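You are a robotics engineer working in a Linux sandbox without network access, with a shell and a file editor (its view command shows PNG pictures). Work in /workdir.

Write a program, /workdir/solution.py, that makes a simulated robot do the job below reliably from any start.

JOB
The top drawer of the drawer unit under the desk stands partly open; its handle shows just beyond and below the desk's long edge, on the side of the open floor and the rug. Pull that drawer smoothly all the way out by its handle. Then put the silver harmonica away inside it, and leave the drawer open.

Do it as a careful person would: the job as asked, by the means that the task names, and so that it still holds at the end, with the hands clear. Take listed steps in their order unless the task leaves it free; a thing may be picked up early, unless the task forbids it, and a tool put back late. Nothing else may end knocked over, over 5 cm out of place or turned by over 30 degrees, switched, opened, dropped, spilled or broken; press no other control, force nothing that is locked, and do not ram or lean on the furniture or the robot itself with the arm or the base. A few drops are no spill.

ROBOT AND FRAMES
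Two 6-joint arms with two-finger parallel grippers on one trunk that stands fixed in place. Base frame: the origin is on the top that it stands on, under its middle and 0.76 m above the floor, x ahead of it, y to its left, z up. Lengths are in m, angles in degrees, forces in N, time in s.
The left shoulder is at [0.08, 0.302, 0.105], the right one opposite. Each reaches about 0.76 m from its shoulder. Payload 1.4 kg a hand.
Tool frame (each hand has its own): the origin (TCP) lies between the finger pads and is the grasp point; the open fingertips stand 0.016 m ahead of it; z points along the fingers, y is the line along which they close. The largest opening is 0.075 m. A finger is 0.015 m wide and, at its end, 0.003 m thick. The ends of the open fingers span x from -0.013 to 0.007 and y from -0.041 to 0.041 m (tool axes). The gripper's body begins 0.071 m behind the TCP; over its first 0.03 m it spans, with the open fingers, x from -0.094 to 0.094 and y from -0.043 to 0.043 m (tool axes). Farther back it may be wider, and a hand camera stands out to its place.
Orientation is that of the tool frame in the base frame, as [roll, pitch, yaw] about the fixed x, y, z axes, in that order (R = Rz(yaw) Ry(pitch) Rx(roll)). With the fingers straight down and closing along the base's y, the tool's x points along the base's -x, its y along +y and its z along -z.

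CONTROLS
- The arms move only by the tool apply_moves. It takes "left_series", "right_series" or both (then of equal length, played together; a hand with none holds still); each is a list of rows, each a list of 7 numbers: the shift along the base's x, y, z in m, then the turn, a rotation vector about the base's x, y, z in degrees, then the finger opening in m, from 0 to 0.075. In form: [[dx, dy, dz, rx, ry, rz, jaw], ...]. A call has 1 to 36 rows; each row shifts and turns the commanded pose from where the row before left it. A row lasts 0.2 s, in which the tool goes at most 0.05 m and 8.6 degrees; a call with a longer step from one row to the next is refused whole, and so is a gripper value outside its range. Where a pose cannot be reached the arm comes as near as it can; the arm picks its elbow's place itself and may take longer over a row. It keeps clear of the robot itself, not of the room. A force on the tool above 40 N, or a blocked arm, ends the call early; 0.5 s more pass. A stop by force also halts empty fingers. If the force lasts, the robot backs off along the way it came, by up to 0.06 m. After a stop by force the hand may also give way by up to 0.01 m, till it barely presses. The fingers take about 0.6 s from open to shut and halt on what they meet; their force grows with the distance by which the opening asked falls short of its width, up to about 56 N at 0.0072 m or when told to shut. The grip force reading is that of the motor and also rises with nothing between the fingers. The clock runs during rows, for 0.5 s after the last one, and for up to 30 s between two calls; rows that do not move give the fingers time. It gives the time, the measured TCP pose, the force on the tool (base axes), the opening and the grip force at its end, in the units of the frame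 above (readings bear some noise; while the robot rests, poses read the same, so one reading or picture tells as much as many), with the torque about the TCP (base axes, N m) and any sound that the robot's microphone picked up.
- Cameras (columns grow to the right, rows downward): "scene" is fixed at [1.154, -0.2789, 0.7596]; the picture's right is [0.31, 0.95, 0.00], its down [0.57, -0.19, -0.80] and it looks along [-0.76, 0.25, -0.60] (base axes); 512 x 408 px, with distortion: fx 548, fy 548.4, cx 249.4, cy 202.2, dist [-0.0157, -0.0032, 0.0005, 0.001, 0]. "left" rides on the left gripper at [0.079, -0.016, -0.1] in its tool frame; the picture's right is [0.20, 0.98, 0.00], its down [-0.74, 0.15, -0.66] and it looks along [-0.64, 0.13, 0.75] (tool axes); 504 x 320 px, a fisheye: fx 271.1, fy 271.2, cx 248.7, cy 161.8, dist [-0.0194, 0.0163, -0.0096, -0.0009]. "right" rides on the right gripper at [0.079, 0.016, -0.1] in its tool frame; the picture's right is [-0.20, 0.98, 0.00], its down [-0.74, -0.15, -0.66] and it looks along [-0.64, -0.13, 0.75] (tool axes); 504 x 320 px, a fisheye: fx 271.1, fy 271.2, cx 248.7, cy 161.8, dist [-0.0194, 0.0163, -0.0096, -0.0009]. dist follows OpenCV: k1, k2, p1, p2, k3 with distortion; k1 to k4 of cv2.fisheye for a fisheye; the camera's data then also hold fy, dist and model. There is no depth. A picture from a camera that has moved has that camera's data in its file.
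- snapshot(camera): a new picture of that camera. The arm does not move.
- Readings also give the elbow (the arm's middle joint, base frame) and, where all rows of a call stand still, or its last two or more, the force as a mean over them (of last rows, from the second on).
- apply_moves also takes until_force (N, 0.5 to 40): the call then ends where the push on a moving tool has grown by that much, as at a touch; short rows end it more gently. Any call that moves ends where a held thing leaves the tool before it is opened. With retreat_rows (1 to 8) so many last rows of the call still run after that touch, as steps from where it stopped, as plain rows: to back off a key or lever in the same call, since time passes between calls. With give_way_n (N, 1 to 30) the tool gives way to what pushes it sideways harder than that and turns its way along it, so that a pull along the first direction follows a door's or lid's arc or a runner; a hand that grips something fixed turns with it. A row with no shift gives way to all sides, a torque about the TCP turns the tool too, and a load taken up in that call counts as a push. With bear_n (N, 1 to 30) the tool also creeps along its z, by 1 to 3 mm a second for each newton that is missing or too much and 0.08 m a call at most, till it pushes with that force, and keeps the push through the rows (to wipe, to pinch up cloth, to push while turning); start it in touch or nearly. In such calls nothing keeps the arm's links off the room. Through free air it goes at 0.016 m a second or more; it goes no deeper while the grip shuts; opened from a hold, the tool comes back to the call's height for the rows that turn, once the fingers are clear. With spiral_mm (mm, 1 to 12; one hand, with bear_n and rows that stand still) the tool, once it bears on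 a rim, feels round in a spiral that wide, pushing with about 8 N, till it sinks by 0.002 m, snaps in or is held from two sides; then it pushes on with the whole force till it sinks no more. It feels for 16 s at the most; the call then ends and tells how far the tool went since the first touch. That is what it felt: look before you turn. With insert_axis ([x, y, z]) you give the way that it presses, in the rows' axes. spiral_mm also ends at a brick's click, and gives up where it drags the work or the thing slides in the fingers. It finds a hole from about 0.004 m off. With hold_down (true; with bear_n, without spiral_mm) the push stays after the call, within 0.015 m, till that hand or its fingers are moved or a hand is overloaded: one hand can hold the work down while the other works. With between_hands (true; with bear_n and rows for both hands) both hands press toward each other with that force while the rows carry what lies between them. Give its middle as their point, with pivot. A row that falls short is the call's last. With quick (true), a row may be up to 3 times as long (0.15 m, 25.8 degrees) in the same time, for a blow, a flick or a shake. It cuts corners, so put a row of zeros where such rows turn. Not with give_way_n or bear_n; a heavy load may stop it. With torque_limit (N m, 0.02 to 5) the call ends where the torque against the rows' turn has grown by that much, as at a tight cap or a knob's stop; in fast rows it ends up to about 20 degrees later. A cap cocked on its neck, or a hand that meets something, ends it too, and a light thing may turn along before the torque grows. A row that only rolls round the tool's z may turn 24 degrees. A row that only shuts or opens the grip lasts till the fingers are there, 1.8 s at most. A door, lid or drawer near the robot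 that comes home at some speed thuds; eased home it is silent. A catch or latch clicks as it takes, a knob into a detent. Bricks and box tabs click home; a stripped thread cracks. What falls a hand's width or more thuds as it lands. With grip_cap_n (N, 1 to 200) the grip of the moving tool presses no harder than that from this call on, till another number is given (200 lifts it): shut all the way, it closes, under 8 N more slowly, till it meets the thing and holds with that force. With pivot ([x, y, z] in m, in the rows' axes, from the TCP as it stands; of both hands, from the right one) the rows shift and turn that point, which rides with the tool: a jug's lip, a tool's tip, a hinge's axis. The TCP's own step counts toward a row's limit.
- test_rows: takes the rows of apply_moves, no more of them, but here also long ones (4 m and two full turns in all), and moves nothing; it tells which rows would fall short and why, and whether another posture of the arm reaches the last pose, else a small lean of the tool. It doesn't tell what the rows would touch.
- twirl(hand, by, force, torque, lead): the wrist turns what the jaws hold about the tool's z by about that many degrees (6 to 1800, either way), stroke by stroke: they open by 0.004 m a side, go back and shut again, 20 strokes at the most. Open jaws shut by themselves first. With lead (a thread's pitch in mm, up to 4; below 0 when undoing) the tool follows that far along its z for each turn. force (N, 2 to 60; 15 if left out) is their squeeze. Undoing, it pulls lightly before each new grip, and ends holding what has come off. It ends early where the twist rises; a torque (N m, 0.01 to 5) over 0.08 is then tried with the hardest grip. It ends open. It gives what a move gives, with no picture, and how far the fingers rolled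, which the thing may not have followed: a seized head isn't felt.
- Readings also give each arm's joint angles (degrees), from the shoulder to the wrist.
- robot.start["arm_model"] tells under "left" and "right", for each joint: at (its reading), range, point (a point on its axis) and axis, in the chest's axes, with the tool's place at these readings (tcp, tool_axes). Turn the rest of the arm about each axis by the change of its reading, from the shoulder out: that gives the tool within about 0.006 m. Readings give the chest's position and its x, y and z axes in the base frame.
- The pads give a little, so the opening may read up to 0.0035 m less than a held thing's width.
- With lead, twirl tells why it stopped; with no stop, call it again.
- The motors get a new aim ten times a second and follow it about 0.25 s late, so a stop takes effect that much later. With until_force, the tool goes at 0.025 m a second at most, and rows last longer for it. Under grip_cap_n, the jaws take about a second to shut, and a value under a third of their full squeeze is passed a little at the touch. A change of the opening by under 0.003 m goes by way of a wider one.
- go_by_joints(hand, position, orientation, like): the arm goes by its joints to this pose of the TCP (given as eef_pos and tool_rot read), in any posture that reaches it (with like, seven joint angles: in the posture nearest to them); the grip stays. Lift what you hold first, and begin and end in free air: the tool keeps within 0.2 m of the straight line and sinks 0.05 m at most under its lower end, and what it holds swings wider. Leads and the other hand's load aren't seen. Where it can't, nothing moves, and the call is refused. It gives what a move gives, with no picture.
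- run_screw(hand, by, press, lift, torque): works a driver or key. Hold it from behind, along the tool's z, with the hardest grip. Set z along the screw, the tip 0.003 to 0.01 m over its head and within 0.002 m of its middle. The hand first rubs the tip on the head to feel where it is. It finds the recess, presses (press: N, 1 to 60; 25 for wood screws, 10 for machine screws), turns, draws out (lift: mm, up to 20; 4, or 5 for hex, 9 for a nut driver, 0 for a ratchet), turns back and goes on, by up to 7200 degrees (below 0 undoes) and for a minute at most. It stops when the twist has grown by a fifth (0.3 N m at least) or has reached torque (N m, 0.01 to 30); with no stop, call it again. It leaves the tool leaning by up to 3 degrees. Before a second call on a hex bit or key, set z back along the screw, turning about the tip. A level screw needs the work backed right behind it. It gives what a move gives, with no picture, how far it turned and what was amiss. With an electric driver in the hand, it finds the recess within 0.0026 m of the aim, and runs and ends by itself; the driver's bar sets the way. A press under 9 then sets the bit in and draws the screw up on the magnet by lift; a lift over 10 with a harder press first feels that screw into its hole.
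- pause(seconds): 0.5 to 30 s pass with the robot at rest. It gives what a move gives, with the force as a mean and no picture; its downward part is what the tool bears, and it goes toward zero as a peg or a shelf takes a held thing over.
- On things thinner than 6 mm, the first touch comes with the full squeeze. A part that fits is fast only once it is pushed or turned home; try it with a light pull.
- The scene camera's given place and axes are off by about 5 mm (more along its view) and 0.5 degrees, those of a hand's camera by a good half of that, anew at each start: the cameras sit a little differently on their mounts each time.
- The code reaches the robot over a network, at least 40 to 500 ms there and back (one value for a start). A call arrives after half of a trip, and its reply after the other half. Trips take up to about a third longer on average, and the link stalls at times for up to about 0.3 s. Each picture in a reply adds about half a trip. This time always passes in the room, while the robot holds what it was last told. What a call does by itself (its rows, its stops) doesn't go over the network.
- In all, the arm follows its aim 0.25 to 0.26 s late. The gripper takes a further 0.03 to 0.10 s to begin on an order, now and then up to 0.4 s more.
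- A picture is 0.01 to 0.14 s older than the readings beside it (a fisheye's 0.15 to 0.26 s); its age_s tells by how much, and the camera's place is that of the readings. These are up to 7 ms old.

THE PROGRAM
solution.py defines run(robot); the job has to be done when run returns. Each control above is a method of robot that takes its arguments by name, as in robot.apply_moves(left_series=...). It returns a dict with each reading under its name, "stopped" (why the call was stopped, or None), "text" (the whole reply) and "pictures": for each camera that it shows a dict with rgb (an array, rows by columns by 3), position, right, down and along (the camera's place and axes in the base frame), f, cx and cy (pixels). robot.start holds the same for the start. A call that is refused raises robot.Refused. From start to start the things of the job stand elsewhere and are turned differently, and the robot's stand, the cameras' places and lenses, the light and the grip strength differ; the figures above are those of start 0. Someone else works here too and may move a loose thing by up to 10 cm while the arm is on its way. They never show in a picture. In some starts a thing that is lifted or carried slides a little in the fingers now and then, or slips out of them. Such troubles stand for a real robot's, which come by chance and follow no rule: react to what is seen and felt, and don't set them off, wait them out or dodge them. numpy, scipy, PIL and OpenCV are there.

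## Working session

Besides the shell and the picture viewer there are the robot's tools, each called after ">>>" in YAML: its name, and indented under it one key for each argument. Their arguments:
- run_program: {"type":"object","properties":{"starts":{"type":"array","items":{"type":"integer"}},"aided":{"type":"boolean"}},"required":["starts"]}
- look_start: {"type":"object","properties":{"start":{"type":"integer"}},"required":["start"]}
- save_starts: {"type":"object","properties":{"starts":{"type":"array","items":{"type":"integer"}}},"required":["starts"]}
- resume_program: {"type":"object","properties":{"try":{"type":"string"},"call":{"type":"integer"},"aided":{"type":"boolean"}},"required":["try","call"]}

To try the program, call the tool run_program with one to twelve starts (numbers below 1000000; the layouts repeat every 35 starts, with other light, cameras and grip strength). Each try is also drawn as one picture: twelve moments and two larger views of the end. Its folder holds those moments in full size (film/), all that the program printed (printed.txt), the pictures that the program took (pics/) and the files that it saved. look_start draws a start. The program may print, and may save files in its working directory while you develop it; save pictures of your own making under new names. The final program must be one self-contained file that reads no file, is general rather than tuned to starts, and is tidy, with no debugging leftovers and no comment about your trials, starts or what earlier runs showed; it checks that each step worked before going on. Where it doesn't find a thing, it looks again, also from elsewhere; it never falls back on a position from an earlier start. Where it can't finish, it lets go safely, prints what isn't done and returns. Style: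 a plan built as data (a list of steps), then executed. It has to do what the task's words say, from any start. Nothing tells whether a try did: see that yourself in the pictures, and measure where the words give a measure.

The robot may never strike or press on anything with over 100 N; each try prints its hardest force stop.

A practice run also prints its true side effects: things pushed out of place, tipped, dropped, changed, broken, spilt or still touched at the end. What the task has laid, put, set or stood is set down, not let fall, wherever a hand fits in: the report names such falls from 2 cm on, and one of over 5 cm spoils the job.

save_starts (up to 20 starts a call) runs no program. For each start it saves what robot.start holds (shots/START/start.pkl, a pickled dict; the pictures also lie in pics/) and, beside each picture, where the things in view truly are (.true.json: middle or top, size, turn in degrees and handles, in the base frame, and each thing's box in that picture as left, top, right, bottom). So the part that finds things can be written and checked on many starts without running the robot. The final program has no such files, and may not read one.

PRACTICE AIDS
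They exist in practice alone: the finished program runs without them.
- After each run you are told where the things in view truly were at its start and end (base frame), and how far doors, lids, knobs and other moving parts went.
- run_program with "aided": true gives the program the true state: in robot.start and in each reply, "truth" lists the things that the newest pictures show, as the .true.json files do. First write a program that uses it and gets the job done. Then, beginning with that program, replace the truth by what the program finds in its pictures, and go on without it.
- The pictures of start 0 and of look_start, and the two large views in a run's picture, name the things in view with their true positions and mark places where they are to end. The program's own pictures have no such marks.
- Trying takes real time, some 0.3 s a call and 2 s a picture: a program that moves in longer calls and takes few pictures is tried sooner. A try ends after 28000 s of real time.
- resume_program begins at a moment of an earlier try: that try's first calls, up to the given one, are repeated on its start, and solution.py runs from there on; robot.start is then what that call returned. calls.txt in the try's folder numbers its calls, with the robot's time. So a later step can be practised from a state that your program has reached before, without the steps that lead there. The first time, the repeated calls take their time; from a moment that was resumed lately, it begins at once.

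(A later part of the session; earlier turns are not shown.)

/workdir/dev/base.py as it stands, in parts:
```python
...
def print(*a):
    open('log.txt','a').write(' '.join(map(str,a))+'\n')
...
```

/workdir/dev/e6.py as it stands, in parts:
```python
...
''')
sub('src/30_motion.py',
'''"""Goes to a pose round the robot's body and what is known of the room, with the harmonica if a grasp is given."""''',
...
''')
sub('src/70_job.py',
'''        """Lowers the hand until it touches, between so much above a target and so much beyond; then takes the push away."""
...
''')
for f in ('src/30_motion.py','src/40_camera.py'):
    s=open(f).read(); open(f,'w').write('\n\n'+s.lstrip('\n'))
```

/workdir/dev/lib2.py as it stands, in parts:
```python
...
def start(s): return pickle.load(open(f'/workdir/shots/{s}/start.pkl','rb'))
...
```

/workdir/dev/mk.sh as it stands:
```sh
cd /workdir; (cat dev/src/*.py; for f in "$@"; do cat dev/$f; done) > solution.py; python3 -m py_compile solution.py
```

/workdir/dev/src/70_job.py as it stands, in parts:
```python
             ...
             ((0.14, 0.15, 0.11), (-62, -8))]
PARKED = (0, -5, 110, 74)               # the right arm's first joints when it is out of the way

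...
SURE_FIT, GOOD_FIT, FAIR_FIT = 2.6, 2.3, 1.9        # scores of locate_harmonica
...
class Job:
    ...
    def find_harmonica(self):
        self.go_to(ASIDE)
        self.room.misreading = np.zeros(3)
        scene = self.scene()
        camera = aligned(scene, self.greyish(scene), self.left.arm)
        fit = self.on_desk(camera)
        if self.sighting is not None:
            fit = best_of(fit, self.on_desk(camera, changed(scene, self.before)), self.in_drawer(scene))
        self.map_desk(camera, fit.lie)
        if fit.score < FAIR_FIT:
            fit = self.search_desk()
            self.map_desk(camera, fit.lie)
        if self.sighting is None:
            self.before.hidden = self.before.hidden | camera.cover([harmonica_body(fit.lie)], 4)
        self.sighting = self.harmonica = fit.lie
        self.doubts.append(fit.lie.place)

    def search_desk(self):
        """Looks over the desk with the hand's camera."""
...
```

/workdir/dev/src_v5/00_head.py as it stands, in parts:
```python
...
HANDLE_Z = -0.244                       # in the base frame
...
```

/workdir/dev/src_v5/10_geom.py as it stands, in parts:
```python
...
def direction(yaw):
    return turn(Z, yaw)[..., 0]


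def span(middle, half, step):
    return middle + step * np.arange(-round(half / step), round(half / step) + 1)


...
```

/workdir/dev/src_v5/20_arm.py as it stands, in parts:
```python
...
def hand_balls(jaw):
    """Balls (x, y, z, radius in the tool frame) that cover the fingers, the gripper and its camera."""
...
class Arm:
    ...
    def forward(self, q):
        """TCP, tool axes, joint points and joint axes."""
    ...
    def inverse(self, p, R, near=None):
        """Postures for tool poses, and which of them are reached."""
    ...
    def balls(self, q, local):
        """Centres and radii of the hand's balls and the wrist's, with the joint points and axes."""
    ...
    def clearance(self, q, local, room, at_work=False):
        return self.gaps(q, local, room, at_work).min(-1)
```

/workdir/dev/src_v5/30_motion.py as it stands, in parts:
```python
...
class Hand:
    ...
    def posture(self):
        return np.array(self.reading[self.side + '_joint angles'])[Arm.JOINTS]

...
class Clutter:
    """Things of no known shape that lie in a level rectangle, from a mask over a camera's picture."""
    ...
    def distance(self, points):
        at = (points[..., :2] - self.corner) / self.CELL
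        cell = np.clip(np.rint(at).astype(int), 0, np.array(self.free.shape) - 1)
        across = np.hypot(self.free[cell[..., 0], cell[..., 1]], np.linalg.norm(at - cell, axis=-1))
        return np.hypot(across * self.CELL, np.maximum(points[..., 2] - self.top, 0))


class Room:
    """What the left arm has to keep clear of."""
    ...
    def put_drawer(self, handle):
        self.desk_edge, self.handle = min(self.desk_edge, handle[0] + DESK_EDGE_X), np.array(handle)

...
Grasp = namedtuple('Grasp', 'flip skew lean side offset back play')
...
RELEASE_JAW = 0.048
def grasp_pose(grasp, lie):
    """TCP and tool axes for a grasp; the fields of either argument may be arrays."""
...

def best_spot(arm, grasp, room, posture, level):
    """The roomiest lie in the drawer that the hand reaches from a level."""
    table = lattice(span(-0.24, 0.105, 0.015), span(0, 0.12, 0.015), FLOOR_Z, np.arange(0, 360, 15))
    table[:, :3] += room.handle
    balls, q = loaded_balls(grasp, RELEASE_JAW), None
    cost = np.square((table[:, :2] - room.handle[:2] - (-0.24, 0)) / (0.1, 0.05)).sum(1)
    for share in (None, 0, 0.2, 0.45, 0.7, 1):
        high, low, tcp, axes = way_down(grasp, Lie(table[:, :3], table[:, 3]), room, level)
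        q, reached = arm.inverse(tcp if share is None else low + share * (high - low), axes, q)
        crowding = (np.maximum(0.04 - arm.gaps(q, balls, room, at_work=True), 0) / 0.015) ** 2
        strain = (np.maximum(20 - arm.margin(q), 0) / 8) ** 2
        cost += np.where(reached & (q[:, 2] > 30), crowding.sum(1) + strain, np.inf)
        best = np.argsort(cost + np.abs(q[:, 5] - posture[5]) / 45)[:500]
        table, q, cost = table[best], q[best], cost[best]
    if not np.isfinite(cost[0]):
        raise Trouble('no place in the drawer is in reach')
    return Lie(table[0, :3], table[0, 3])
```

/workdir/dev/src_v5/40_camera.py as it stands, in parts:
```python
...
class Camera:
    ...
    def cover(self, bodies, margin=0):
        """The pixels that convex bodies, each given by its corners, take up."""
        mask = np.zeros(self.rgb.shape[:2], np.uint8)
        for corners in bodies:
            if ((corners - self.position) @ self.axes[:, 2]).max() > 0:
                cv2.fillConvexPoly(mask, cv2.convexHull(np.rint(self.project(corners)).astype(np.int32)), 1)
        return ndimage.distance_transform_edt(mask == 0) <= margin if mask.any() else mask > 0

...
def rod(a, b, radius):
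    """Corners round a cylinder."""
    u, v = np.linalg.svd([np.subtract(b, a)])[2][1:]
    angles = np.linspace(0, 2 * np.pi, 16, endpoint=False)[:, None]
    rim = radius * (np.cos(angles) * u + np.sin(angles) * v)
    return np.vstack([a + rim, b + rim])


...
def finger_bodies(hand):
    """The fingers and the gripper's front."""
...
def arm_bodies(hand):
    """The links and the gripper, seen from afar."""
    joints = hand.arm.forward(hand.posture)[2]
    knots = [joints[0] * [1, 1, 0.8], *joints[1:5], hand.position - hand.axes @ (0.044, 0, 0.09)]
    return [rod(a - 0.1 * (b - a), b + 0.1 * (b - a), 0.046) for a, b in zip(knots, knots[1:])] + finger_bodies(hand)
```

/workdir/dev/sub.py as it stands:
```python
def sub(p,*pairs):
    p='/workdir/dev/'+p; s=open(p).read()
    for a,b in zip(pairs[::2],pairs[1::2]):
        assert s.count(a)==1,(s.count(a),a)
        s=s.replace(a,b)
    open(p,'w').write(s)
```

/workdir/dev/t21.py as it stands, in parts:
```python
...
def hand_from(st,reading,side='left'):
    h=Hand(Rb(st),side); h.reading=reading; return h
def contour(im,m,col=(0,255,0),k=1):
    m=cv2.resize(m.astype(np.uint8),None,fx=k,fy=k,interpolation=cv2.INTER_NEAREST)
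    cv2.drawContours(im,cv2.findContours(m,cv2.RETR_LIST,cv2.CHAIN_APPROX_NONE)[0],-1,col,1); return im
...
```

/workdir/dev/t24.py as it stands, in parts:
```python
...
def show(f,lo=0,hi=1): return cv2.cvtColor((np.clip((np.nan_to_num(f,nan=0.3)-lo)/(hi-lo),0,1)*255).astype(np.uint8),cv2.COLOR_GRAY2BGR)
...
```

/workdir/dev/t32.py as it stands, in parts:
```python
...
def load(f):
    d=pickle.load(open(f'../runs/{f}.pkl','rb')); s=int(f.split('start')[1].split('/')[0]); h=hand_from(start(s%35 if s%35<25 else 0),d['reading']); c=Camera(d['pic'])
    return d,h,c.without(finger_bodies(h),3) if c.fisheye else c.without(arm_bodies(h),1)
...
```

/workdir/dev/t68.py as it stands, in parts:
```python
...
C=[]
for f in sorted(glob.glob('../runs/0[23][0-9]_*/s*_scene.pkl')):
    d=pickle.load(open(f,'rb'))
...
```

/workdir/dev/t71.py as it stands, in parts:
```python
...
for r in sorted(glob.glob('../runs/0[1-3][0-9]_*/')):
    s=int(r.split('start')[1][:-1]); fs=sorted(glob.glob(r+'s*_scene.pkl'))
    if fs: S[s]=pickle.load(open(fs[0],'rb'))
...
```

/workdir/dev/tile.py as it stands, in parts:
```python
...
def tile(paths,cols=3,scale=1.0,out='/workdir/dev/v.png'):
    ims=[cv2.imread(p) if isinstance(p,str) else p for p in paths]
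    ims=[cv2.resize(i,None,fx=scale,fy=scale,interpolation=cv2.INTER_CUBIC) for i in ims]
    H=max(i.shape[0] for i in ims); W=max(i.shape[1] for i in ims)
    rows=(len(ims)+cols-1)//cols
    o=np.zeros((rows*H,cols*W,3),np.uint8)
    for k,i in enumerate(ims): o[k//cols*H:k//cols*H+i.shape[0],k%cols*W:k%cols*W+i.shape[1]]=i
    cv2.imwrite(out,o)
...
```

View /workdir/dev/v.png

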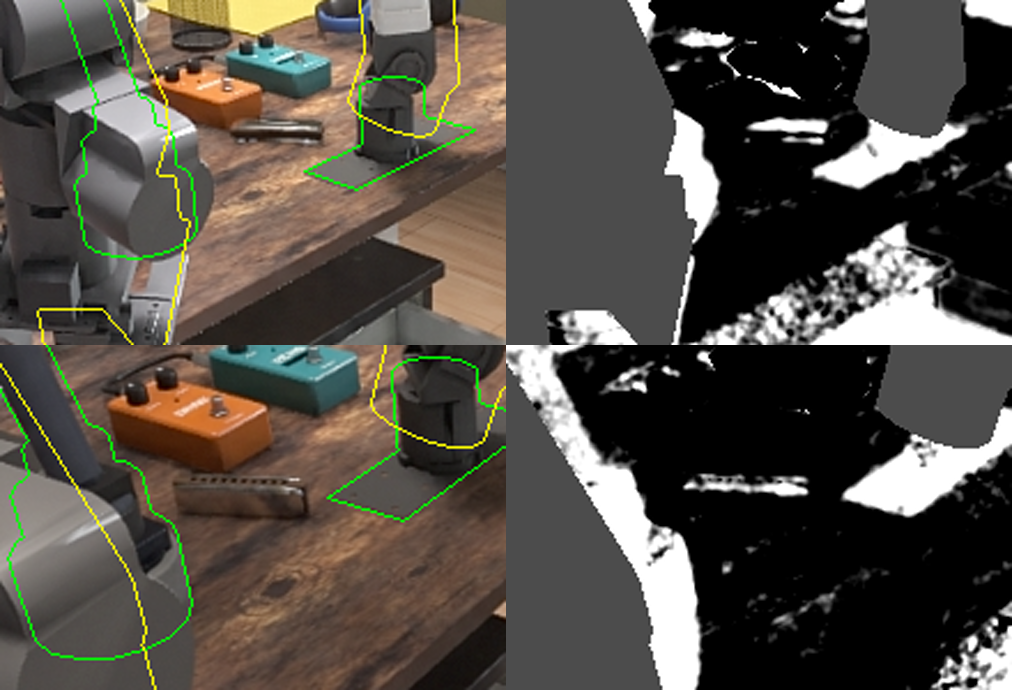

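```bash
cd /workdir/dev; python3 - <<'E'
from sub import sub
sub('src/70_job.py','PARKED = (0, -5, 110, 74)               #','PARKED = (-25, -5, 110, 74)             #',
'''        if fit.score < FAIR_FIT:
            fit = self.search_desk()
''','''        if fit.score < FAIR_FIT + 0.2 * len(self.doubts):
            fit = self.search_desk()
''')
sub('src/40_camera.py',
'''    """The links and the gripper, seen from afar."""
    joints = hand.arm.forward(hand.posture)[2]
    knots = [joints[0] * [1, 1, 0.8], *joints[1:5], hand.position - hand.axes @ (0.044, 0, 0.09)]
    return [rod(a - 0.1 * (b - a), b + 0.1 * (b - a), 0.046) for a, b in zip(knots, knots[1:])] + finger_bodies(hand)
''','''    """The links, the wrist and the hand, seen from afar."""
    centres, radii, joints, _ = hand.arm.balls(hand.posture, hand_balls(hand.width))
    knots = [joints[0] * [1, 1, 0.8], *joints[1:5]]
    links = [rod(a - 0.1 * (b - a), b + 0.1 * (b - a), 0.046) for a, b in zip(knots, knots[1:])]
    return links + [rod(centre - size * Z, centre + size * Z, size) for centre, size in zip(centres, radii + 0.012)]
''')
E
cat > t74.py <<'E'
from t32 import *
ims=[]
for f in ('033_start113/s141_scene','033_start124/s065_scene'):
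    d,h,c=load(f); r=hand_from(start(8),dict(d['reading']),'right')
    im=gam(c.rgb,.8); t=time.time(); contour(im,c.cover(arm_bodies(r)+arm_bodies(h),1),(0,255,255)); print(time.time()-t)
    r.reading['right_joint angles']=np.insert(np.r_[PARKED,r.posture[4:]],2,0); contour(im,c.cover(arm_bodies(r),1),(255,0,255)); ims.append(im)
    print(r.arm.forward(r.posture)[0])
cl=pickle.load(open('../runs/033_start113/clutter.pk','rb'))['drawer']
from t24 import show
ims.append(cv2.copyMakeBorder(cv2.resize(show(cl['free'],0,10),None,fx=3,fy=3,interpolation=cv2.INTER_NEAREST),0,60,0,300,0)[:408,:504])
tile(ims,3)
E
python3 t74.py
```

```text
0.0222165584564209
[ 0.2798 -0.364   0.1218]
0.020563840866088867
[ 0.2751 -0.3652  0.1217]
```

View /workdir/dev/v.png

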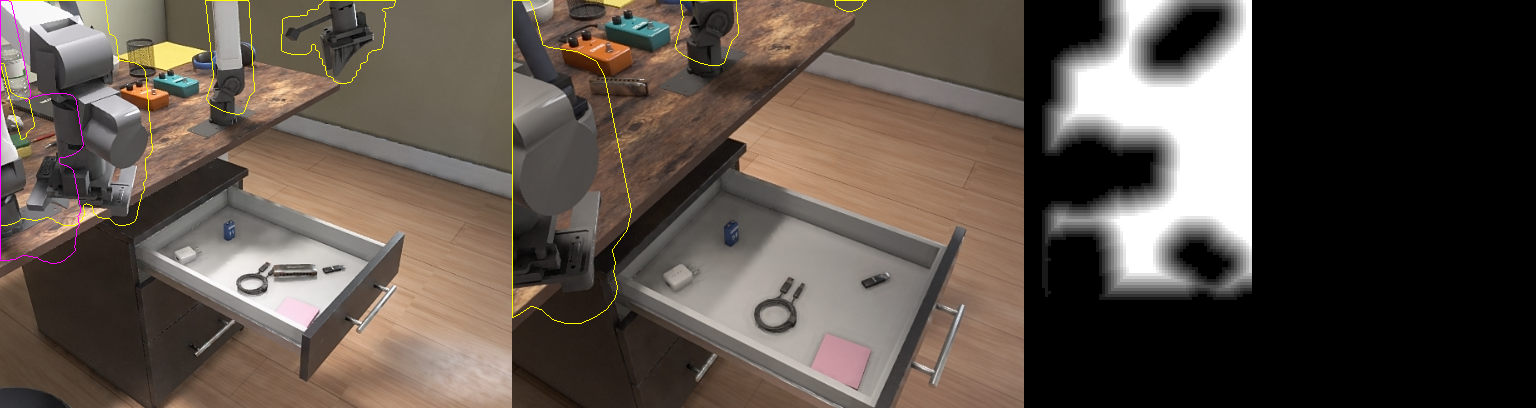

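```bash
cd /workdir/dev; cat > t75.py <<'E'
from t32 import *
import glob,re,inspect
src=open('src/30_motion.py').read(); src=src[src.index('def best_spot'):]
new=src.replace('''    for share in''','''    footprint = table[:, None, :3] + span(0, 0.06, 0.02)[:, None] * direction(table[:, 3])[:, None]
    cost += np.square(np.maximum(0.032 - room.clutter['drawer'].distance(footprint), 0) / 0.004).sum(1)
    for share in''').replace('def best_spot','def best_spot2'); exec(new)
R=[]
for r in sorted(glob.glob('../runs/0[23][0-9]_*/'))[-30:]:
    try: L=open(r+'log.txt').read(); cl=pickle.load(open(r+'clutter.pk','rb'))['drawer']
    except Exception: continue
    if 'best_spot' not in L: continue
    L=L[:L.rindex('best_spot')]; g=Grasp(*map(float,re.findall(r'ranked_grasps \[(.*?)\]',L)[-1].split()))._replace(skew=0.,side=0.)
    f=sorted(glob.glob(r+'s*_scene.pkl'))[-1]; d,h,c=load(f[8:-4])
    C=Clutter.__new__(Clutter); C.__dict__.update(cl); room=Room(); H=np.r_[C.corner+[.29+.208,.152],HANDLE_Z]
    room.put_drawer(H-[.245,0,0]); room.put_drawer(H); room.clutter['drawer']=C
    out=[]
    for fn in (best_spot,best_spot2):
        lie=fn(h.arm,g,room,np.array([80,-20,140,50,80,-40.]),.065)
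        fp=lie.place+span(0,.05,.01)[:,None]*direction(lie.yaw); tcp,ax=grasp_pose(g,lie); q,ok=h.arm.inverse(tcp,ax)
        hb=hand_balls(RELEASE_JAW); out+=[1000*C.distance(fp).min()-14,1000*h.arm.clearance(q,hb,room,True)]
    R.append(out)
R=np.array(R); print(len(R)); print(np.sort(R,0)[:6].round(0)); print(np.median(R,0).round(0))
E
time python3 t75.py
```

```text
23
[[ 6. 10. 22. 10.]
 [18. 17. 22. 12.]
 [18. 22. 22. 17.]
 [18. 22. 23. 17.]
 [22. 23. 25. 22.]
 [22. 23. 26. 22.]]
[30. 27. 32. 25.]
real	0m33.771s
user	0m32.831s
sys	0m1.048s
```

```bash
cd /workdir/dev; python3 - <<'E'
from sub import sub
sub('src/30_motion.py','''    for share in (None,''','''    footprint = table[:, None, :3] + span(0, 0.06, 0.02)[:, None] * direction(table[:, 3])[:, None]
    cost += np.square(np.maximum(0.032 - room.clutter['drawer'].distance(footprint), 0) / 0.004).sum(1)
    for share in (None,''')
E
sh mk.sh devrun.py spy.py; cp -r src src_v6
```

```text
(no output)
```

>>> run_program:
  starts: [113,124,163]
  aided: true

```text
start 113: the program ran to its end; ended at 128 s after 66 calls; force stops 0; side effects: none; picture: runs/034_start113/film.png
truly, at the start (base frame, m): top pedestal drawer middle [0.087, 0.17, -0.257], slid to 0.21 (shut 0.0, open 0.455); harmonica middle [-0.057, 0.254, 0.011], turned -147.0 degrees; top pedestal drawer inside top [0.027, 0.17, -0.27], turned 90.0 degrees; memory stick middle [0.178, 0.257, -0.266], turned 145.0 degrees; sticky notes middle [0.192, 0.07, -0.265], turned 96.0 degrees; drive pedal middle [-0.18, 0.265, 0.018], turned 90.0 degrees; echo pedal middle [-0.18, 0.385, 0.018], turned 90.0 degrees
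truly, at the end (base frame, m): top pedestal drawer middle [0.332, 0.17, -0.257], slid to 0.455 (shut 0.0, open 0.455); harmonica middle [0.258, 0.259, -0.259], turned -21.0 degrees; top pedestal drawer inside top [0.272, 0.17, -0.27], turned 90.0 degrees; computer mouse middle [0.303, -0.693, 0.023], turned -172.0 degrees; forward arrow key middle [0.435, -0.664, 0.009], slid to -0.0 (shut 0.0, open 0.002); echo pedal footswitch middle [-0.144, 0.385, 0.046], slid to -0.0 (shut 0.0, open 0.002); space key middle [0.569, -0.654, 0.009], slid to -0.0 (shut 0.0, open 0.002); letter n key middle [0.559, -0.673, 0.01], slid to -0.0 (shut 0.0, open 0.002)
truly, parts that move: top pedestal drawer slides from 0 (shut) to 455 (open) mm: 210 at the start, 210 to 455 on the way, 455 at the end; forward arrow key slides from 0 (shut) to 2 (open) mm: -0 at the start, -0 to -0 on the way, -0 at the end; down arrow key slides from 0 (shut) to 2 (open) mm: -0 at the start, -0 to -0 on the way, -0 at the end; back arrow key slides from 0 (shut) to 2 (open) mm: -0 at the start, -0 to -0 on the way, -0 at the end; second shift key slides from 0 (shut) to 2 (open) mm: -0 at the start, -0 to -0 on the way, -0 at the end; menu key slides from 0 (shut) to 2 (open) mm: -0 at the start, -0 to -0 on the way, -0 at the end; up arrow key slides from 0 (shut) to 2 (open) mm: -0 at the start, -0 to -0 on the way, -0 at the end; second alt key slides from 0 (shut) to 2 (open) mm: -0 at the start, -0 to -0 on the way, -0 at the end
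Done: the drawer is all the way out and the harmonica lies in it.

start 124: the program ran to its end; ended at 194 s after 92 calls; force stops 0; side effects: none; picture: runs/034_start124/film.png
truly, at the start (base frame, m): top pedestal drawer middle [0.137, 0.12, -0.257], slid to 0.21 (shut 0.0, open 0.455); harmonica middle [-0.034, 0.137, 0.011], turned 16.0 degrees; top pedestal drawer inside top [0.077, 0.12, -0.27], turned 90.0 degrees; sticky notes middle [0.242, 0.02, -0.265], turned 96.0 degrees; memory stick middle [0.228, 0.207, -0.266], turned 145.0 degrees; pen middle [-0.11, -0.05, 0.005], turned -84.0 degrees; drive pedal footswitch middle [-0.094, 0.215, 0.046], slid to -0.0 (shut 0.0, open 0.002); coiled cable middle [0.109, 0.067, -0.263], turned 92.0 degrees; pencil middle [-0.15, -0.03, 0.004], turned -96.0 degrees
truly, at the end (base frame, m): top pedestal drawer middle [0.382, 0.12, -0.257], slid to 0.455 (shut 0.0, open 0.455); harmonica middle [0.358, 0.218, -0.259], turned 116.0 degrees; top pedestal drawer inside top [0.322, 0.12, -0.27], turned 90.0 degrees; echo pedal footswitch middle [-0.094, 0.335, 0.046], slid to -0.0 (shut 0.0, open 0.002); computer mouse middle [0.353, -0.743, 0.023], turned -172.0 degrees; wireless headphones middle [-0.165, 0.57, 0.037], turned 100.0 degrees; memory stick middle [-0.096, -0.485, 0.004], turned -110.0 degrees; echo pedal middle [-0.13, 0.335, 0.018], turned 90.0 degrees; metronome middle [-0.14, -0.34, 0.014], turned 90.0 degrees; echo mix knob middle [-0.166, 0.352, 0.043], turned to 135.0 degrees (shut 0.0, open 270.0)
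truly, parts that move: top pedestal drawer slides from 0 (shut) to 455 (open) mm: 210 at the start, 210 to 455 on the way, 455 at the end; drive pedal footswitch slides from 0 (shut) to 2 (open) mm: -0 at the start, -0 to -0 on the way, -0 at the end; forward arrow key slides from 0 (shut) to 2 (open) mm: -0 at the start, -0 to -0 on the way, -0 at the end; down arrow key slides from 0 (shut) to 2 (open) mm: -0 at the start, -0 to -0 on the way, -0 at the end; back arrow key slides from 0 (shut) to 2 (open) mm: -0 at the start, -0 to -0 on the way, -0 at the end; second shift key slides from 0 (shut) to 2 (open) mm: -0 at the start, -0 to -0 on the way, -0 at the end; menu key slides from 0 (shut) to 2 (open) mm: -0 at the start, -0 to -0 on the way, -0 at the end; echo pedal footswitch slides from 0 (shut) to 2 (open) mm: -0 at the start, -0 to -0 on the way, -0 at the end
Could not carry the harmonica into the drawer: the left arm was stopped (stopped in row 12 (left hand): the held thing left the tool; the commanded pose is now the measured one).
Done: the drawer is all the way out and the harmonica lies in it.

start 163: the program ran to its end; ended at 132 s after 62 calls; force stops 0; side effects: none; picture: runs/034_start163/film.png
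truly, at the start (base frame, m): top pedestal drawer middle [0.087, 0.22, -0.257], slid to 0.21 (shut 0.0, open 0.455); harmonica middle [-0.019, 0.121, 0.011], turned -94.0 degrees; top pedestal drawer inside top [0.027, 0.22, -0.27], turned 90.0 degrees; sticky notes middle [0.192, 0.12, -0.265], turned 96.0 degrees; memory stick middle [0.178, 0.307, -0.266], turned 145.0 degrees; pen middle [-0.16, 0.05, 0.005], turned -84.0 degrees; coiled cable middle [0.06, 0.167, -0.263], turned 92.0 degrees
truly, at the end (base frame, m): top pedestal drawer middle [0.332, 0.22, -0.257], slid to 0.455 (shut 0.0, open 0.455); harmonica middle [0.293, 0.282, -0.259], turned 45.0 degrees; top pedestal drawer inside top [0.272, 0.22, -0.27], turned 90.0 degrees; computer mouse middle [0.303, -0.643, 0.023], turned -172.0 degrees; space key middle [0.569, -0.604, 0.009], slid to -0.0 (shut 0.0, open 0.002); computer keyboard middle [0.566, -0.653, 0.008], turned -176.0 degrees; letter c key middle [0.614, -0.619, 0.01], slid to -0.0 (shut 0.0, open 0.002); alt key middle [0.629, -0.599, 0.009], slid to -0.0 (shut 0.0, open 0.002); drive pedal footswitch middle [-0.144, 0.315, 0.046], slid to -0.0 (shut 0.0, open 0.002); letter x key middle [0.632, -0.617, 0.01], slid to -0.0 (shut 0.0, open 0.002); echo pedal middle [-0.18, 0.435, 0.018], turned 90.0 degrees; drum stool middle [0.244, -0.488, -0.5], turned -160.0 degrees
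truly, parts that move: top pedestal drawer slides from 0 (shut) to 455 (open) mm: 210 at the start, 210 to 455 on the way, 455 at the end; forward arrow key slides from 0 (shut) to 2 (open) mm: -0 at the start, -0 to -0 on the way, -0 at the end; down arrow key slides from 0 (shut) to 2 (open) mm: -0 at the start, -0 to -0 on the way, -0 at the end; back arrow key slides from 0 (shut) to 2 (open) mm: -0 at the start, -0 to -0 on the way, -0 at the end; second shift key slides from 0 (shut) to 2 (open) mm: -0 at the start, -0 to -0 on the way, -0 at the end; menu key slides from 0 (shut) to 2 (open) mm: -0 at the start, -0 to -0 on the way, -0 at the end; up arrow key slides from 0 (shut) to 2 (open) mm: -0 at the start, -0 to -0 on the way, -0 at the end; enter key slides from 0 (shut) to 2 (open) mm: -0 at the start, -0 to -0 on the way, -0 at the end
Done: the drawer is all the way out and the harmonica lies in it.
```

```bash
cd /workdir; sh dev/mk.sh; grep -c "truth\|pickle\|open(\|SPY" solution.py; awk 'length>120' solution.py; md5sum solution.py
```

```text
0
783d7225c2889e20779351a3fd0c7848  solution.py
```

>>> run_program:
  starts: [25,26,27,28,29]

```text
start 25: the program ran to its end; ended at 133 s after 61 calls; force stops 0; side effects: none; picture: runs/035_start25/film.png
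truly, at the start (base frame, m): top pedestal drawer middle [0.137, 0.17, -0.257], slid to 0.21 (shut 0.0, open 0.455); harmonica middle [-0.001, 0.157, 0.011], turned 131.0 degrees; top pedestal drawer inside top [0.077, 0.17, -0.27], turned 90.0 degrees; forward arrow key middle [0.485, -0.664, 0.009], slid to -0.0 (shut 0.0, open 0.002); down arrow key middle [0.503, -0.663, 0.009], slid to -0.0 (shut 0.0, open 0.002); back arrow key middle [0.521, -0.661, 0.009], slid to -0.0 (shut 0.0, open 0.002); menu key middle [0.54, -0.66, 0.009], slid to -0.0 (shut 0.0, open 0.002); computer mouse middle [0.353, -0.693, 0.023], turned -172.0 degrees; second shift key middle [0.493, -0.682, 0.01], slid to -0.0 (shut 0.0, open 0.002); second alt key middle [0.56, -0.658, 0.009], slid to -0.0 (shut 0.0, open 0.002); up arrow key middle [0.518, -0.68, 0.01], slid to -0.0 (shut 0.0, open 0.002); echo pedal middle [-0.13, 0.385, 0.018], turned 90.0 degrees; slash key middle [0.537, -0.678, 0.01], slid to -0.0 (shut 0.0, open 0.002); full stop key middle [0.555, -0.677, 0.01], slid to -0.0 (shut 0.0, open 0.002); enter key middle [0.499, -0.7, 0.012], slid to -0.0 (shut 0.0, open 0.002); comma key middle [0.573, -0.676, 0.01], slid to -0.0 (shut 0.0, open 0.002)
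truly, at the end (base frame, m): top pedestal drawer middle [0.382, 0.17, -0.257], slid to 0.455 (shut 0.0, open 0.455); harmonica middle [0.354, 0.258, -0.259], turned 167.0 degrees; top pedestal drawer inside top [0.322, 0.17, -0.27], turned 90.0 degrees; forward arrow key middle [0.485, -0.664, 0.009], slid to -0.0 (shut 0.0, open 0.002); down arrow key middle [0.503, -0.663, 0.009], slid to -0.0 (shut 0.0, open 0.002); back arrow key middle [0.521, -0.661, 0.009], slid to -0.0 (shut 0.0, open 0.002); menu key middle [0.54, -0.66, 0.009], slid to -0.0 (shut 0.0, open 0.002); computer mouse middle [0.353, -0.693, 0.023], turned -172.0 degrees; echo pedal middle [-0.13, 0.385, 0.018], turned 90.0 degrees; second shift key middle [0.493, -0.682, 0.01], slid to -0.0 (shut 0.0, open 0.002); second alt key middle [0.56, -0.658, 0.009], slid to -0.0 (shut 0.0, open 0.002); wireless headphones middle [-0.165, 0.62, 0.037], turned 100.0 degrees; up arrow key middle [0.518, -0.68, 0.01], slid to -0.0 (shut 0.0, open 0.002); slash key middle [0.537, -0.678, 0.01], slid to -0.0 (shut 0.0, open 0.002); drive pedal footswitch middle [-0.094, 0.265, 0.046], slid to -0.0 (shut 0.0, open 0.002); full stop key middle [0.555, -0.677, 0.01], slid to -0.0 (shut 0.0, open 0.002)
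truly, parts that move: top pedestal drawer slides from 0 (shut) to 455 (open) mm: 210 at the start, 210 to 455 on the way, 455 at the end; forward arrow key slides from 0 (shut) to 2 (open) mm: -0 at the start, -0 to -0 on the way, -0 at the end; down arrow key slides from 0 (shut) to 2 (open) mm: -0 at the start, -0 to -0 on the way, -0 at the end; back arrow key slides from 0 (shut) to 2 (open) mm: -0 at the start, -0 to -0 on the way, -0 at the end; menu key slides from 0 (shut) to 2 (open) mm: -0 at the start, -0 to -0 on the way, -0 at the end; second shift key slides from 0 (shut) to 2 (open) mm: -0 at the start, -0 to -0 on the way, -0 at the end; second alt key slides from 0 (shut) to 2 (open) mm: -0 at the start, -0 to -0 on the way, -0 at the end; up arrow key slides from 0 (shut) to 2 (open) mm: -0 at the start, -0 to -0 on the way, -0 at the end
Done: the drawer is all the way out and the harmonica lies in it.

start 26: the program ran to its end; ended at 122 s after 60 calls; force stops 0; side effects: none; picture: runs/035_start26/film.png
truly, at the start (base frame, m): top pedestal drawer middle [0.137, 0.12, -0.257], slid to 0.21 (shut 0.0, open 0.455); harmonica middle [0.134, 0.132, 0.011], turned -18.0 degrees; top pedestal drawer inside top [0.077, 0.12, -0.27], turned 90.0 degrees; forward arrow key middle [0.485, -0.714, 0.009], slid to -0.0 (shut 0.0, open 0.002); down arrow key middle [0.503, -0.713, 0.009], slid to -0.0 (shut 0.0, open 0.002); back arrow key middle [0.521, -0.711, 0.009], slid to -0.0 (shut 0.0, open 0.002)
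truly, at the end (base frame, m): top pedestal drawer middle [0.382, 0.12, -0.257], slid to 0.455 (shut 0.0, open 0.455); harmonica middle [0.351, 0.207, -0.259], turned -43.0 degrees; top pedestal drawer inside top [0.322, 0.12, -0.27], turned 90.0 degrees; wireless headphones middle [-0.165, 0.57, 0.037], turned 100.0 degrees; echo pedal middle [-0.13, 0.335, 0.018], turned 90.0 degrees; forward arrow key middle [0.485, -0.714, 0.009], slid to -0.0 (shut 0.0, open 0.002); down arrow key middle [0.503, -0.713, 0.009], slid to -0.0 (shut 0.0, open 0.002); back arrow key middle [0.521, -0.711, 0.009], slid to -0.0 (shut 0.0, open 0.002); echo mix knob middle [-0.166, 0.352, 0.043], turned to 135.0 degrees (shut 0.0, open 270.0)
truly, parts that move: top pedestal drawer slides from 0 (shut) to 455 (open) mm: 210 at the start, 209.9 to 455 on the way, 455 at the end; forward arrow key slides from 0 (shut) to 2 (open) mm: -0 at the start, -0 to -0 on the way, -0 at the end; down arrow key slides from 0 (shut) to 2 (open) mm: -0 at the start, -0 to -0 on the way, -0 at the end; back arrow key slides from 0 (shut) to 2 (open) mm: -0 at the start, -0 to -0 on the way, -0 at the end; echo mix knob turns from 0 (shut) to 270 (open) degrees: 135 at the start, 135 to 135 on the way, 135 at the end; drive gain knob turns from 0 (shut) to 270 (open) degrees: 135 at the start, 135 to 135 on the way, 135 at the end; drive tone knob turns from 0 (shut) to 270 (open) degrees: 135 at the start, 135 to 135 on the way, 135 at the end; echo time knob turns from 0 (shut) to 270 (open) degrees: 135 at the start, 135 to 135 on the way, 135 at the end
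Done: the drawer is all the way out and the harmonica lies in it.

start 27: the program ran to its end; ended at 115 s after 65 calls; force stops 0; side effects: none; picture: runs/035_start27/film.png
truly, at the start (base frame, m): top pedestal drawer middle [0.087, 0.22, -0.257], slid to 0.21 (shut 0.0, open 0.455); harmonica middle [0.063, 0.139, 0.011], turned -141.0 degrees; top pedestal drawer inside top [0.027, 0.22, -0.27], turned 90.0 degrees; forward arrow key middle [0.435, -0.614, 0.009], slid to -0.0 (shut 0.0, open 0.002); down arrow key middle [0.453, -0.613, 0.009], slid to -0.0 (shut 0.0, open 0.002); back arrow key middle [0.471, -0.611, 0.009], slid to -0.0 (shut 0.0, open 0.002); menu key middle [0.49, -0.61, 0.009], slid to -0.0 (shut 0.0, open 0.002); second alt key middle [0.51, -0.608, 0.009], slid to -0.0 (shut 0.0, open 0.002); second shift key middle [0.443, -0.632, 0.01], slid to -0.0 (shut 0.0, open 0.002); up arrow key middle [0.468, -0.63, 0.01], slid to -0.0 (shut 0.0, open 0.002); slash key middle [0.487, -0.628, 0.01], slid to -0.0 (shut 0.0, open 0.002); full stop key middle [0.505, -0.627, 0.01], slid to -0.0 (shut 0.0, open 0.002); comma key middle [0.523, -0.626, 0.01], slid to -0.0 (shut 0.0, open 0.002); space key middle [0.57, -0.604, 0.009], slid to -0.0 (shut 0.0, open 0.002); computer mouse middle [0.303, -0.643, 0.023], turned -172.0 degrees; enter key middle [0.449, -0.65, 0.012], slid to -0.0 (shut 0.0, open 0.002)
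truly, at the end (base frame, m): top pedestal drawer middle [0.332, 0.22, -0.257], slid to 0.455 (shut 0.0, open 0.455); harmonica middle [0.317, 0.312, -0.259], turned -60.0 degrees; top pedestal drawer inside top [0.272, 0.22, -0.27], turned 90.0 degrees; forward arrow key middle [0.435, -0.614, 0.009], slid to -0.0 (shut 0.0, open 0.002); down arrow key middle [0.453, -0.613, 0.009], slid to -0.0 (shut 0.0, open 0.002); back arrow key middle [0.471, -0.611, 0.009], slid to -0.0 (shut 0.0, open 0.002); menu key middle [0.49, -0.61, 0.009], slid to -0.0 (shut 0.0, open 0.002); second alt key middle [0.51, -0.608, 0.009], slid to -0.0 (shut 0.0, open 0.002); second shift key middle [0.443, -0.632, 0.01], slid to -0.0 (shut 0.0, open 0.002); up arrow key middle [0.468, -0.63, 0.01], slid to -0.0 (shut 0.0, open 0.002); slash key middle [0.487, -0.628, 0.01], slid to -0.0 (shut 0.0, open 0.002); full stop key middle [0.505, -0.627, 0.01], slid to -0.0 (shut 0.0, open 0.002); comma key middle [0.523, -0.626, 0.01], slid to -0.0 (shut 0.0, open 0.002); space key middle [0.57, -0.604, 0.009], slid to -0.0 (shut 0.0, open 0.002); enter key middle [0.449, -0.65, 0.012], slid to -0.0 (shut 0.0, open 0.002); computer mouse middle [0.303, -0.643, 0.023], turned -172.0 degrees
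truly, parts that move: top pedestal drawer slides from 0 (shut) to 455 (open) mm: 210 at the start, 209.9 to 455 on the way, 455 at the end; forward arrow key slides from 0 (shut) to 2 (open) mm: -0 at the start, -0 to -0 on the way, -0 at the end; down arrow key slides from 0 (shut) to 2 (open) mm: -0 at the start, -0 to -0 on the way, -0 at the end; back arrow key slides from 0 (shut) to 2 (open) mm: -0 at the start, -0 to -0 on the way, -0 at the end; menu key slides from 0 (shut) to 2 (open) mm: -0 at the start, -0 to -0 on the way, -0 at the end; second alt key slides from 0 (shut) to 2 (open) mm: -0 at the start, -0 to -0 on the way, -0 at the end; second shift key slides from 0 (shut) to 2 (open) mm: -0 at the start, -0 to -0 on the way, -0 at the end; up arrow key slides from 0 (shut) to 2 (open) mm: -0 at the start, -0 to -0 on the way, -0 at the end
Done: the drawer is all the way out and the harmonica lies in it.

start 28: the program ran to its end; ended at 358 s after 162 calls; force stops 0; side effects: none; picture: runs/035_start28/film.png
truly, at the start (base frame, m): top pedestal drawer middle [0.137, 0.17, -0.257], slid to 0.21 (shut 0.0, open 0.455); harmonica middle [-0.044, 0.129, 0.011], turned -89.0 degrees; top pedestal drawer inside top [0.077, 0.17, -0.27], turned 90.0 degrees; sticky notes middle [0.242, 0.07, -0.265], turned 96.0 degrees; pen middle [-0.11, 0.0, 0.005], turned -84.0 degrees; memory stick middle [0.228, 0.257, -0.266], turned 145.0 degrees; coiled cable middle [0.109, 0.117, -0.263], turned 92.0 degrees; pencil middle [-0.15, 0.02, 0.004], turned -96.0 degrees; sponge middle [-0.14, -0.14, 0.016]
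truly, at the end (base frame, m): top pedestal drawer middle [0.382, 0.17, -0.257], slid to 0.455 (shut 0.0, open 0.455); harmonica middle [0.389, 0.238, -0.259], turned -61.0 degrees; top pedestal drawer inside top [0.322, 0.17, -0.27], turned 90.0 degrees; computer mouse middle [0.353, -0.693, 0.023], turned -172.0 degrees; memory stick middle [-0.096, -0.435, 0.004], turned -110.0 degrees; metronome switch middle [-0.122, -0.315, 0.032], turned to -12.0 degrees (shut -12.0, open 12.0); echo pedal middle [-0.13, 0.385, 0.018], turned 90.0 degrees; wireless headphones middle [-0.165, 0.62, 0.037], turned 100.0 degrees; drive pedal footswitch middle [-0.094, 0.265, 0.046], slid to -0.0 (shut 0.0, open 0.002); tempo dial middle [-0.132, -0.263, 0.035], turned to 67.5 degrees (shut 0.0, open 270.0); echo mix knob middle [-0.166, 0.402, 0.043], turned to 135.0 degrees (shut 0.0, open 270.0); metronome middle [-0.14, -0.29, 0.014], turned 90.0 degrees
truly, parts that move: top pedestal drawer slides from 0 (shut) to 455 (open) mm: 210 at the start, 210 to 455 on the way, 455 at the end; forward arrow key slides from 0 (shut) to 2 (open) mm: -0 at the start, -0 to -0 on the way, -0 at the end; down arrow key slides from 0 (shut) to 2 (open) mm: -0 at the start, -0 to -0 on the way, -0 at the end; second shift key slides from 0 (shut) to 2 (open) mm: -0 at the start, -0 to -0 on the way, -0 at the end; back arrow key slides from 0 (shut) to 2 (open) mm: -0 at the start, -0 to -0 on the way, -0 at the end; metronome switch turns from -12 (shut) to 12 (open) degrees: -12 at the start, -12 to -12 on the way, -12 at the end; menu key slides from 0 (shut) to 2 (open) mm: -0 at the start, -0 to -0 on the way, -0 at the end; up arrow key slides from 0 (shut) to 2 (open) mm: -0 at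 the start, -0 to -0 on the way, -0 at the end
Could not reach over the harmonica: it is not where it was seen before.
Could not carry the harmonica into the drawer: the left arm was stopped (stopped in row 19 (left hand): the held thing left the tool; the commanded pose is now the measured one).
Could not pick the harmonica up: it slipped out of the fingers.
Could not carry the harmonica into the drawer: the left arm was stopped (stopped in row 19 (left hand): the held thing left the tool; the commanded pose is now the measured one).
Could not carry the harmonica into the drawer: the left arm was stopped (stopped in row 10 (left hand): the held thing left the tool; the commanded pose is now the measured one).
Done: the drawer is all the way out and the harmonica lies in it.

start 29: the program ran to its end; ended at 119 s after 65 calls; force stops 0; side effects: none; picture: runs/035_start29/film.png
truly, at the start (base frame, m): top pedestal drawer middle [0.137, 0.12, -0.257], slid to 0.21 (shut 0.0, open 0.455); harmonica middle [0.001, 0.158, 0.011], turned 143.0 degrees; top pedestal drawer inside top [0.077, 0.12, -0.27], turned 90.0 degrees; echo pedal middle [-0.13, 0.335, 0.018], turned 90.0 degrees; drive pedal middle [-0.13, 0.215, 0.018], turned 90.0 degrees; forward arrow key middle [0.485, -0.714, 0.009], slid to -0.0 (shut 0.0, open 0.002); down arrow key middle [0.503, -0.713, 0.009], slid to -0.0 (shut 0.0, open 0.002)
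truly, at the end (base frame, m): top pedestal drawer middle [0.382, 0.12, -0.257], slid to 0.455 (shut 0.0, open 0.455); harmonica middle [0.328, 0.211, -0.259], turned 162.0 degrees; top pedestal drawer inside top [0.322, 0.12, -0.27], turned 90.0 degrees; wireless headphones middle [-0.165, 0.57, 0.037], turned 100.0 degrees; echo pedal middle [-0.13, 0.335, 0.018], turned 90.0 degrees; forward arrow key middle [0.485, -0.714, 0.009], slid to -0.0 (shut 0.0, open 0.002); echo mix knob middle [-0.166, 0.352, 0.043], turned to 135.0 degrees (shut 0.0, open 270.0); down arrow key middle [0.503, -0.713, 0.009], slid to -0.0 (shut 0.0, open 0.002); drive pedal footswitch middle [-0.094, 0.215, 0.046], slid to -0.0 (shut 0.0, open 0.002)
truly, parts that move: top pedestal drawer slides from 0 (shut) to 455 (open) mm: 210 at the start, 210 to 455 on the way, 455 at the end; forward arrow key slides from 0 (shut) to 2 (open) mm: -0 at the start, -0 to -0 on the way, -0 at the end; down arrow key slides from 0 (shut) to 2 (open) mm: -0 at the start, -0 to -0 on the way, -0 at the end; echo mix knob turns from 0 (shut) to 270 (open) degrees: 135 at the start, 135 to 135 on the way, 135 at the end; drive gain knob turns from 0 (shut) to 270 (open) degrees: 135 at the start, 135 to 135 on the way, 135 at the end; drive tone knob turns from 0 (shut) to 270 (open) degrees: 135 at the start, 135 to 135 on the way, 135 at the end; echo time knob turns from 0 (shut) to 270 (open) degrees: 135 at the start, 135 to 135 on the way, 135 at the end; drive pedal footswitch slides from 0 (shut) to 2 (open) mm: -0 at the start, -0 to -0 on the way, -0 at the end
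Done: the drawer is all the way out and the harmonica lies in it.
```

```bash
cd /workdir && md5sum solution.py && wc -l solution.py && ls runs | tail -8
```

```text
783d7225c2889e20779351a3fd0c7848  solution.py
1276 solution.py
034_start113
034_start124
034_start163
035_start25
035_start26
035_start27
035_start28
035_start29
```

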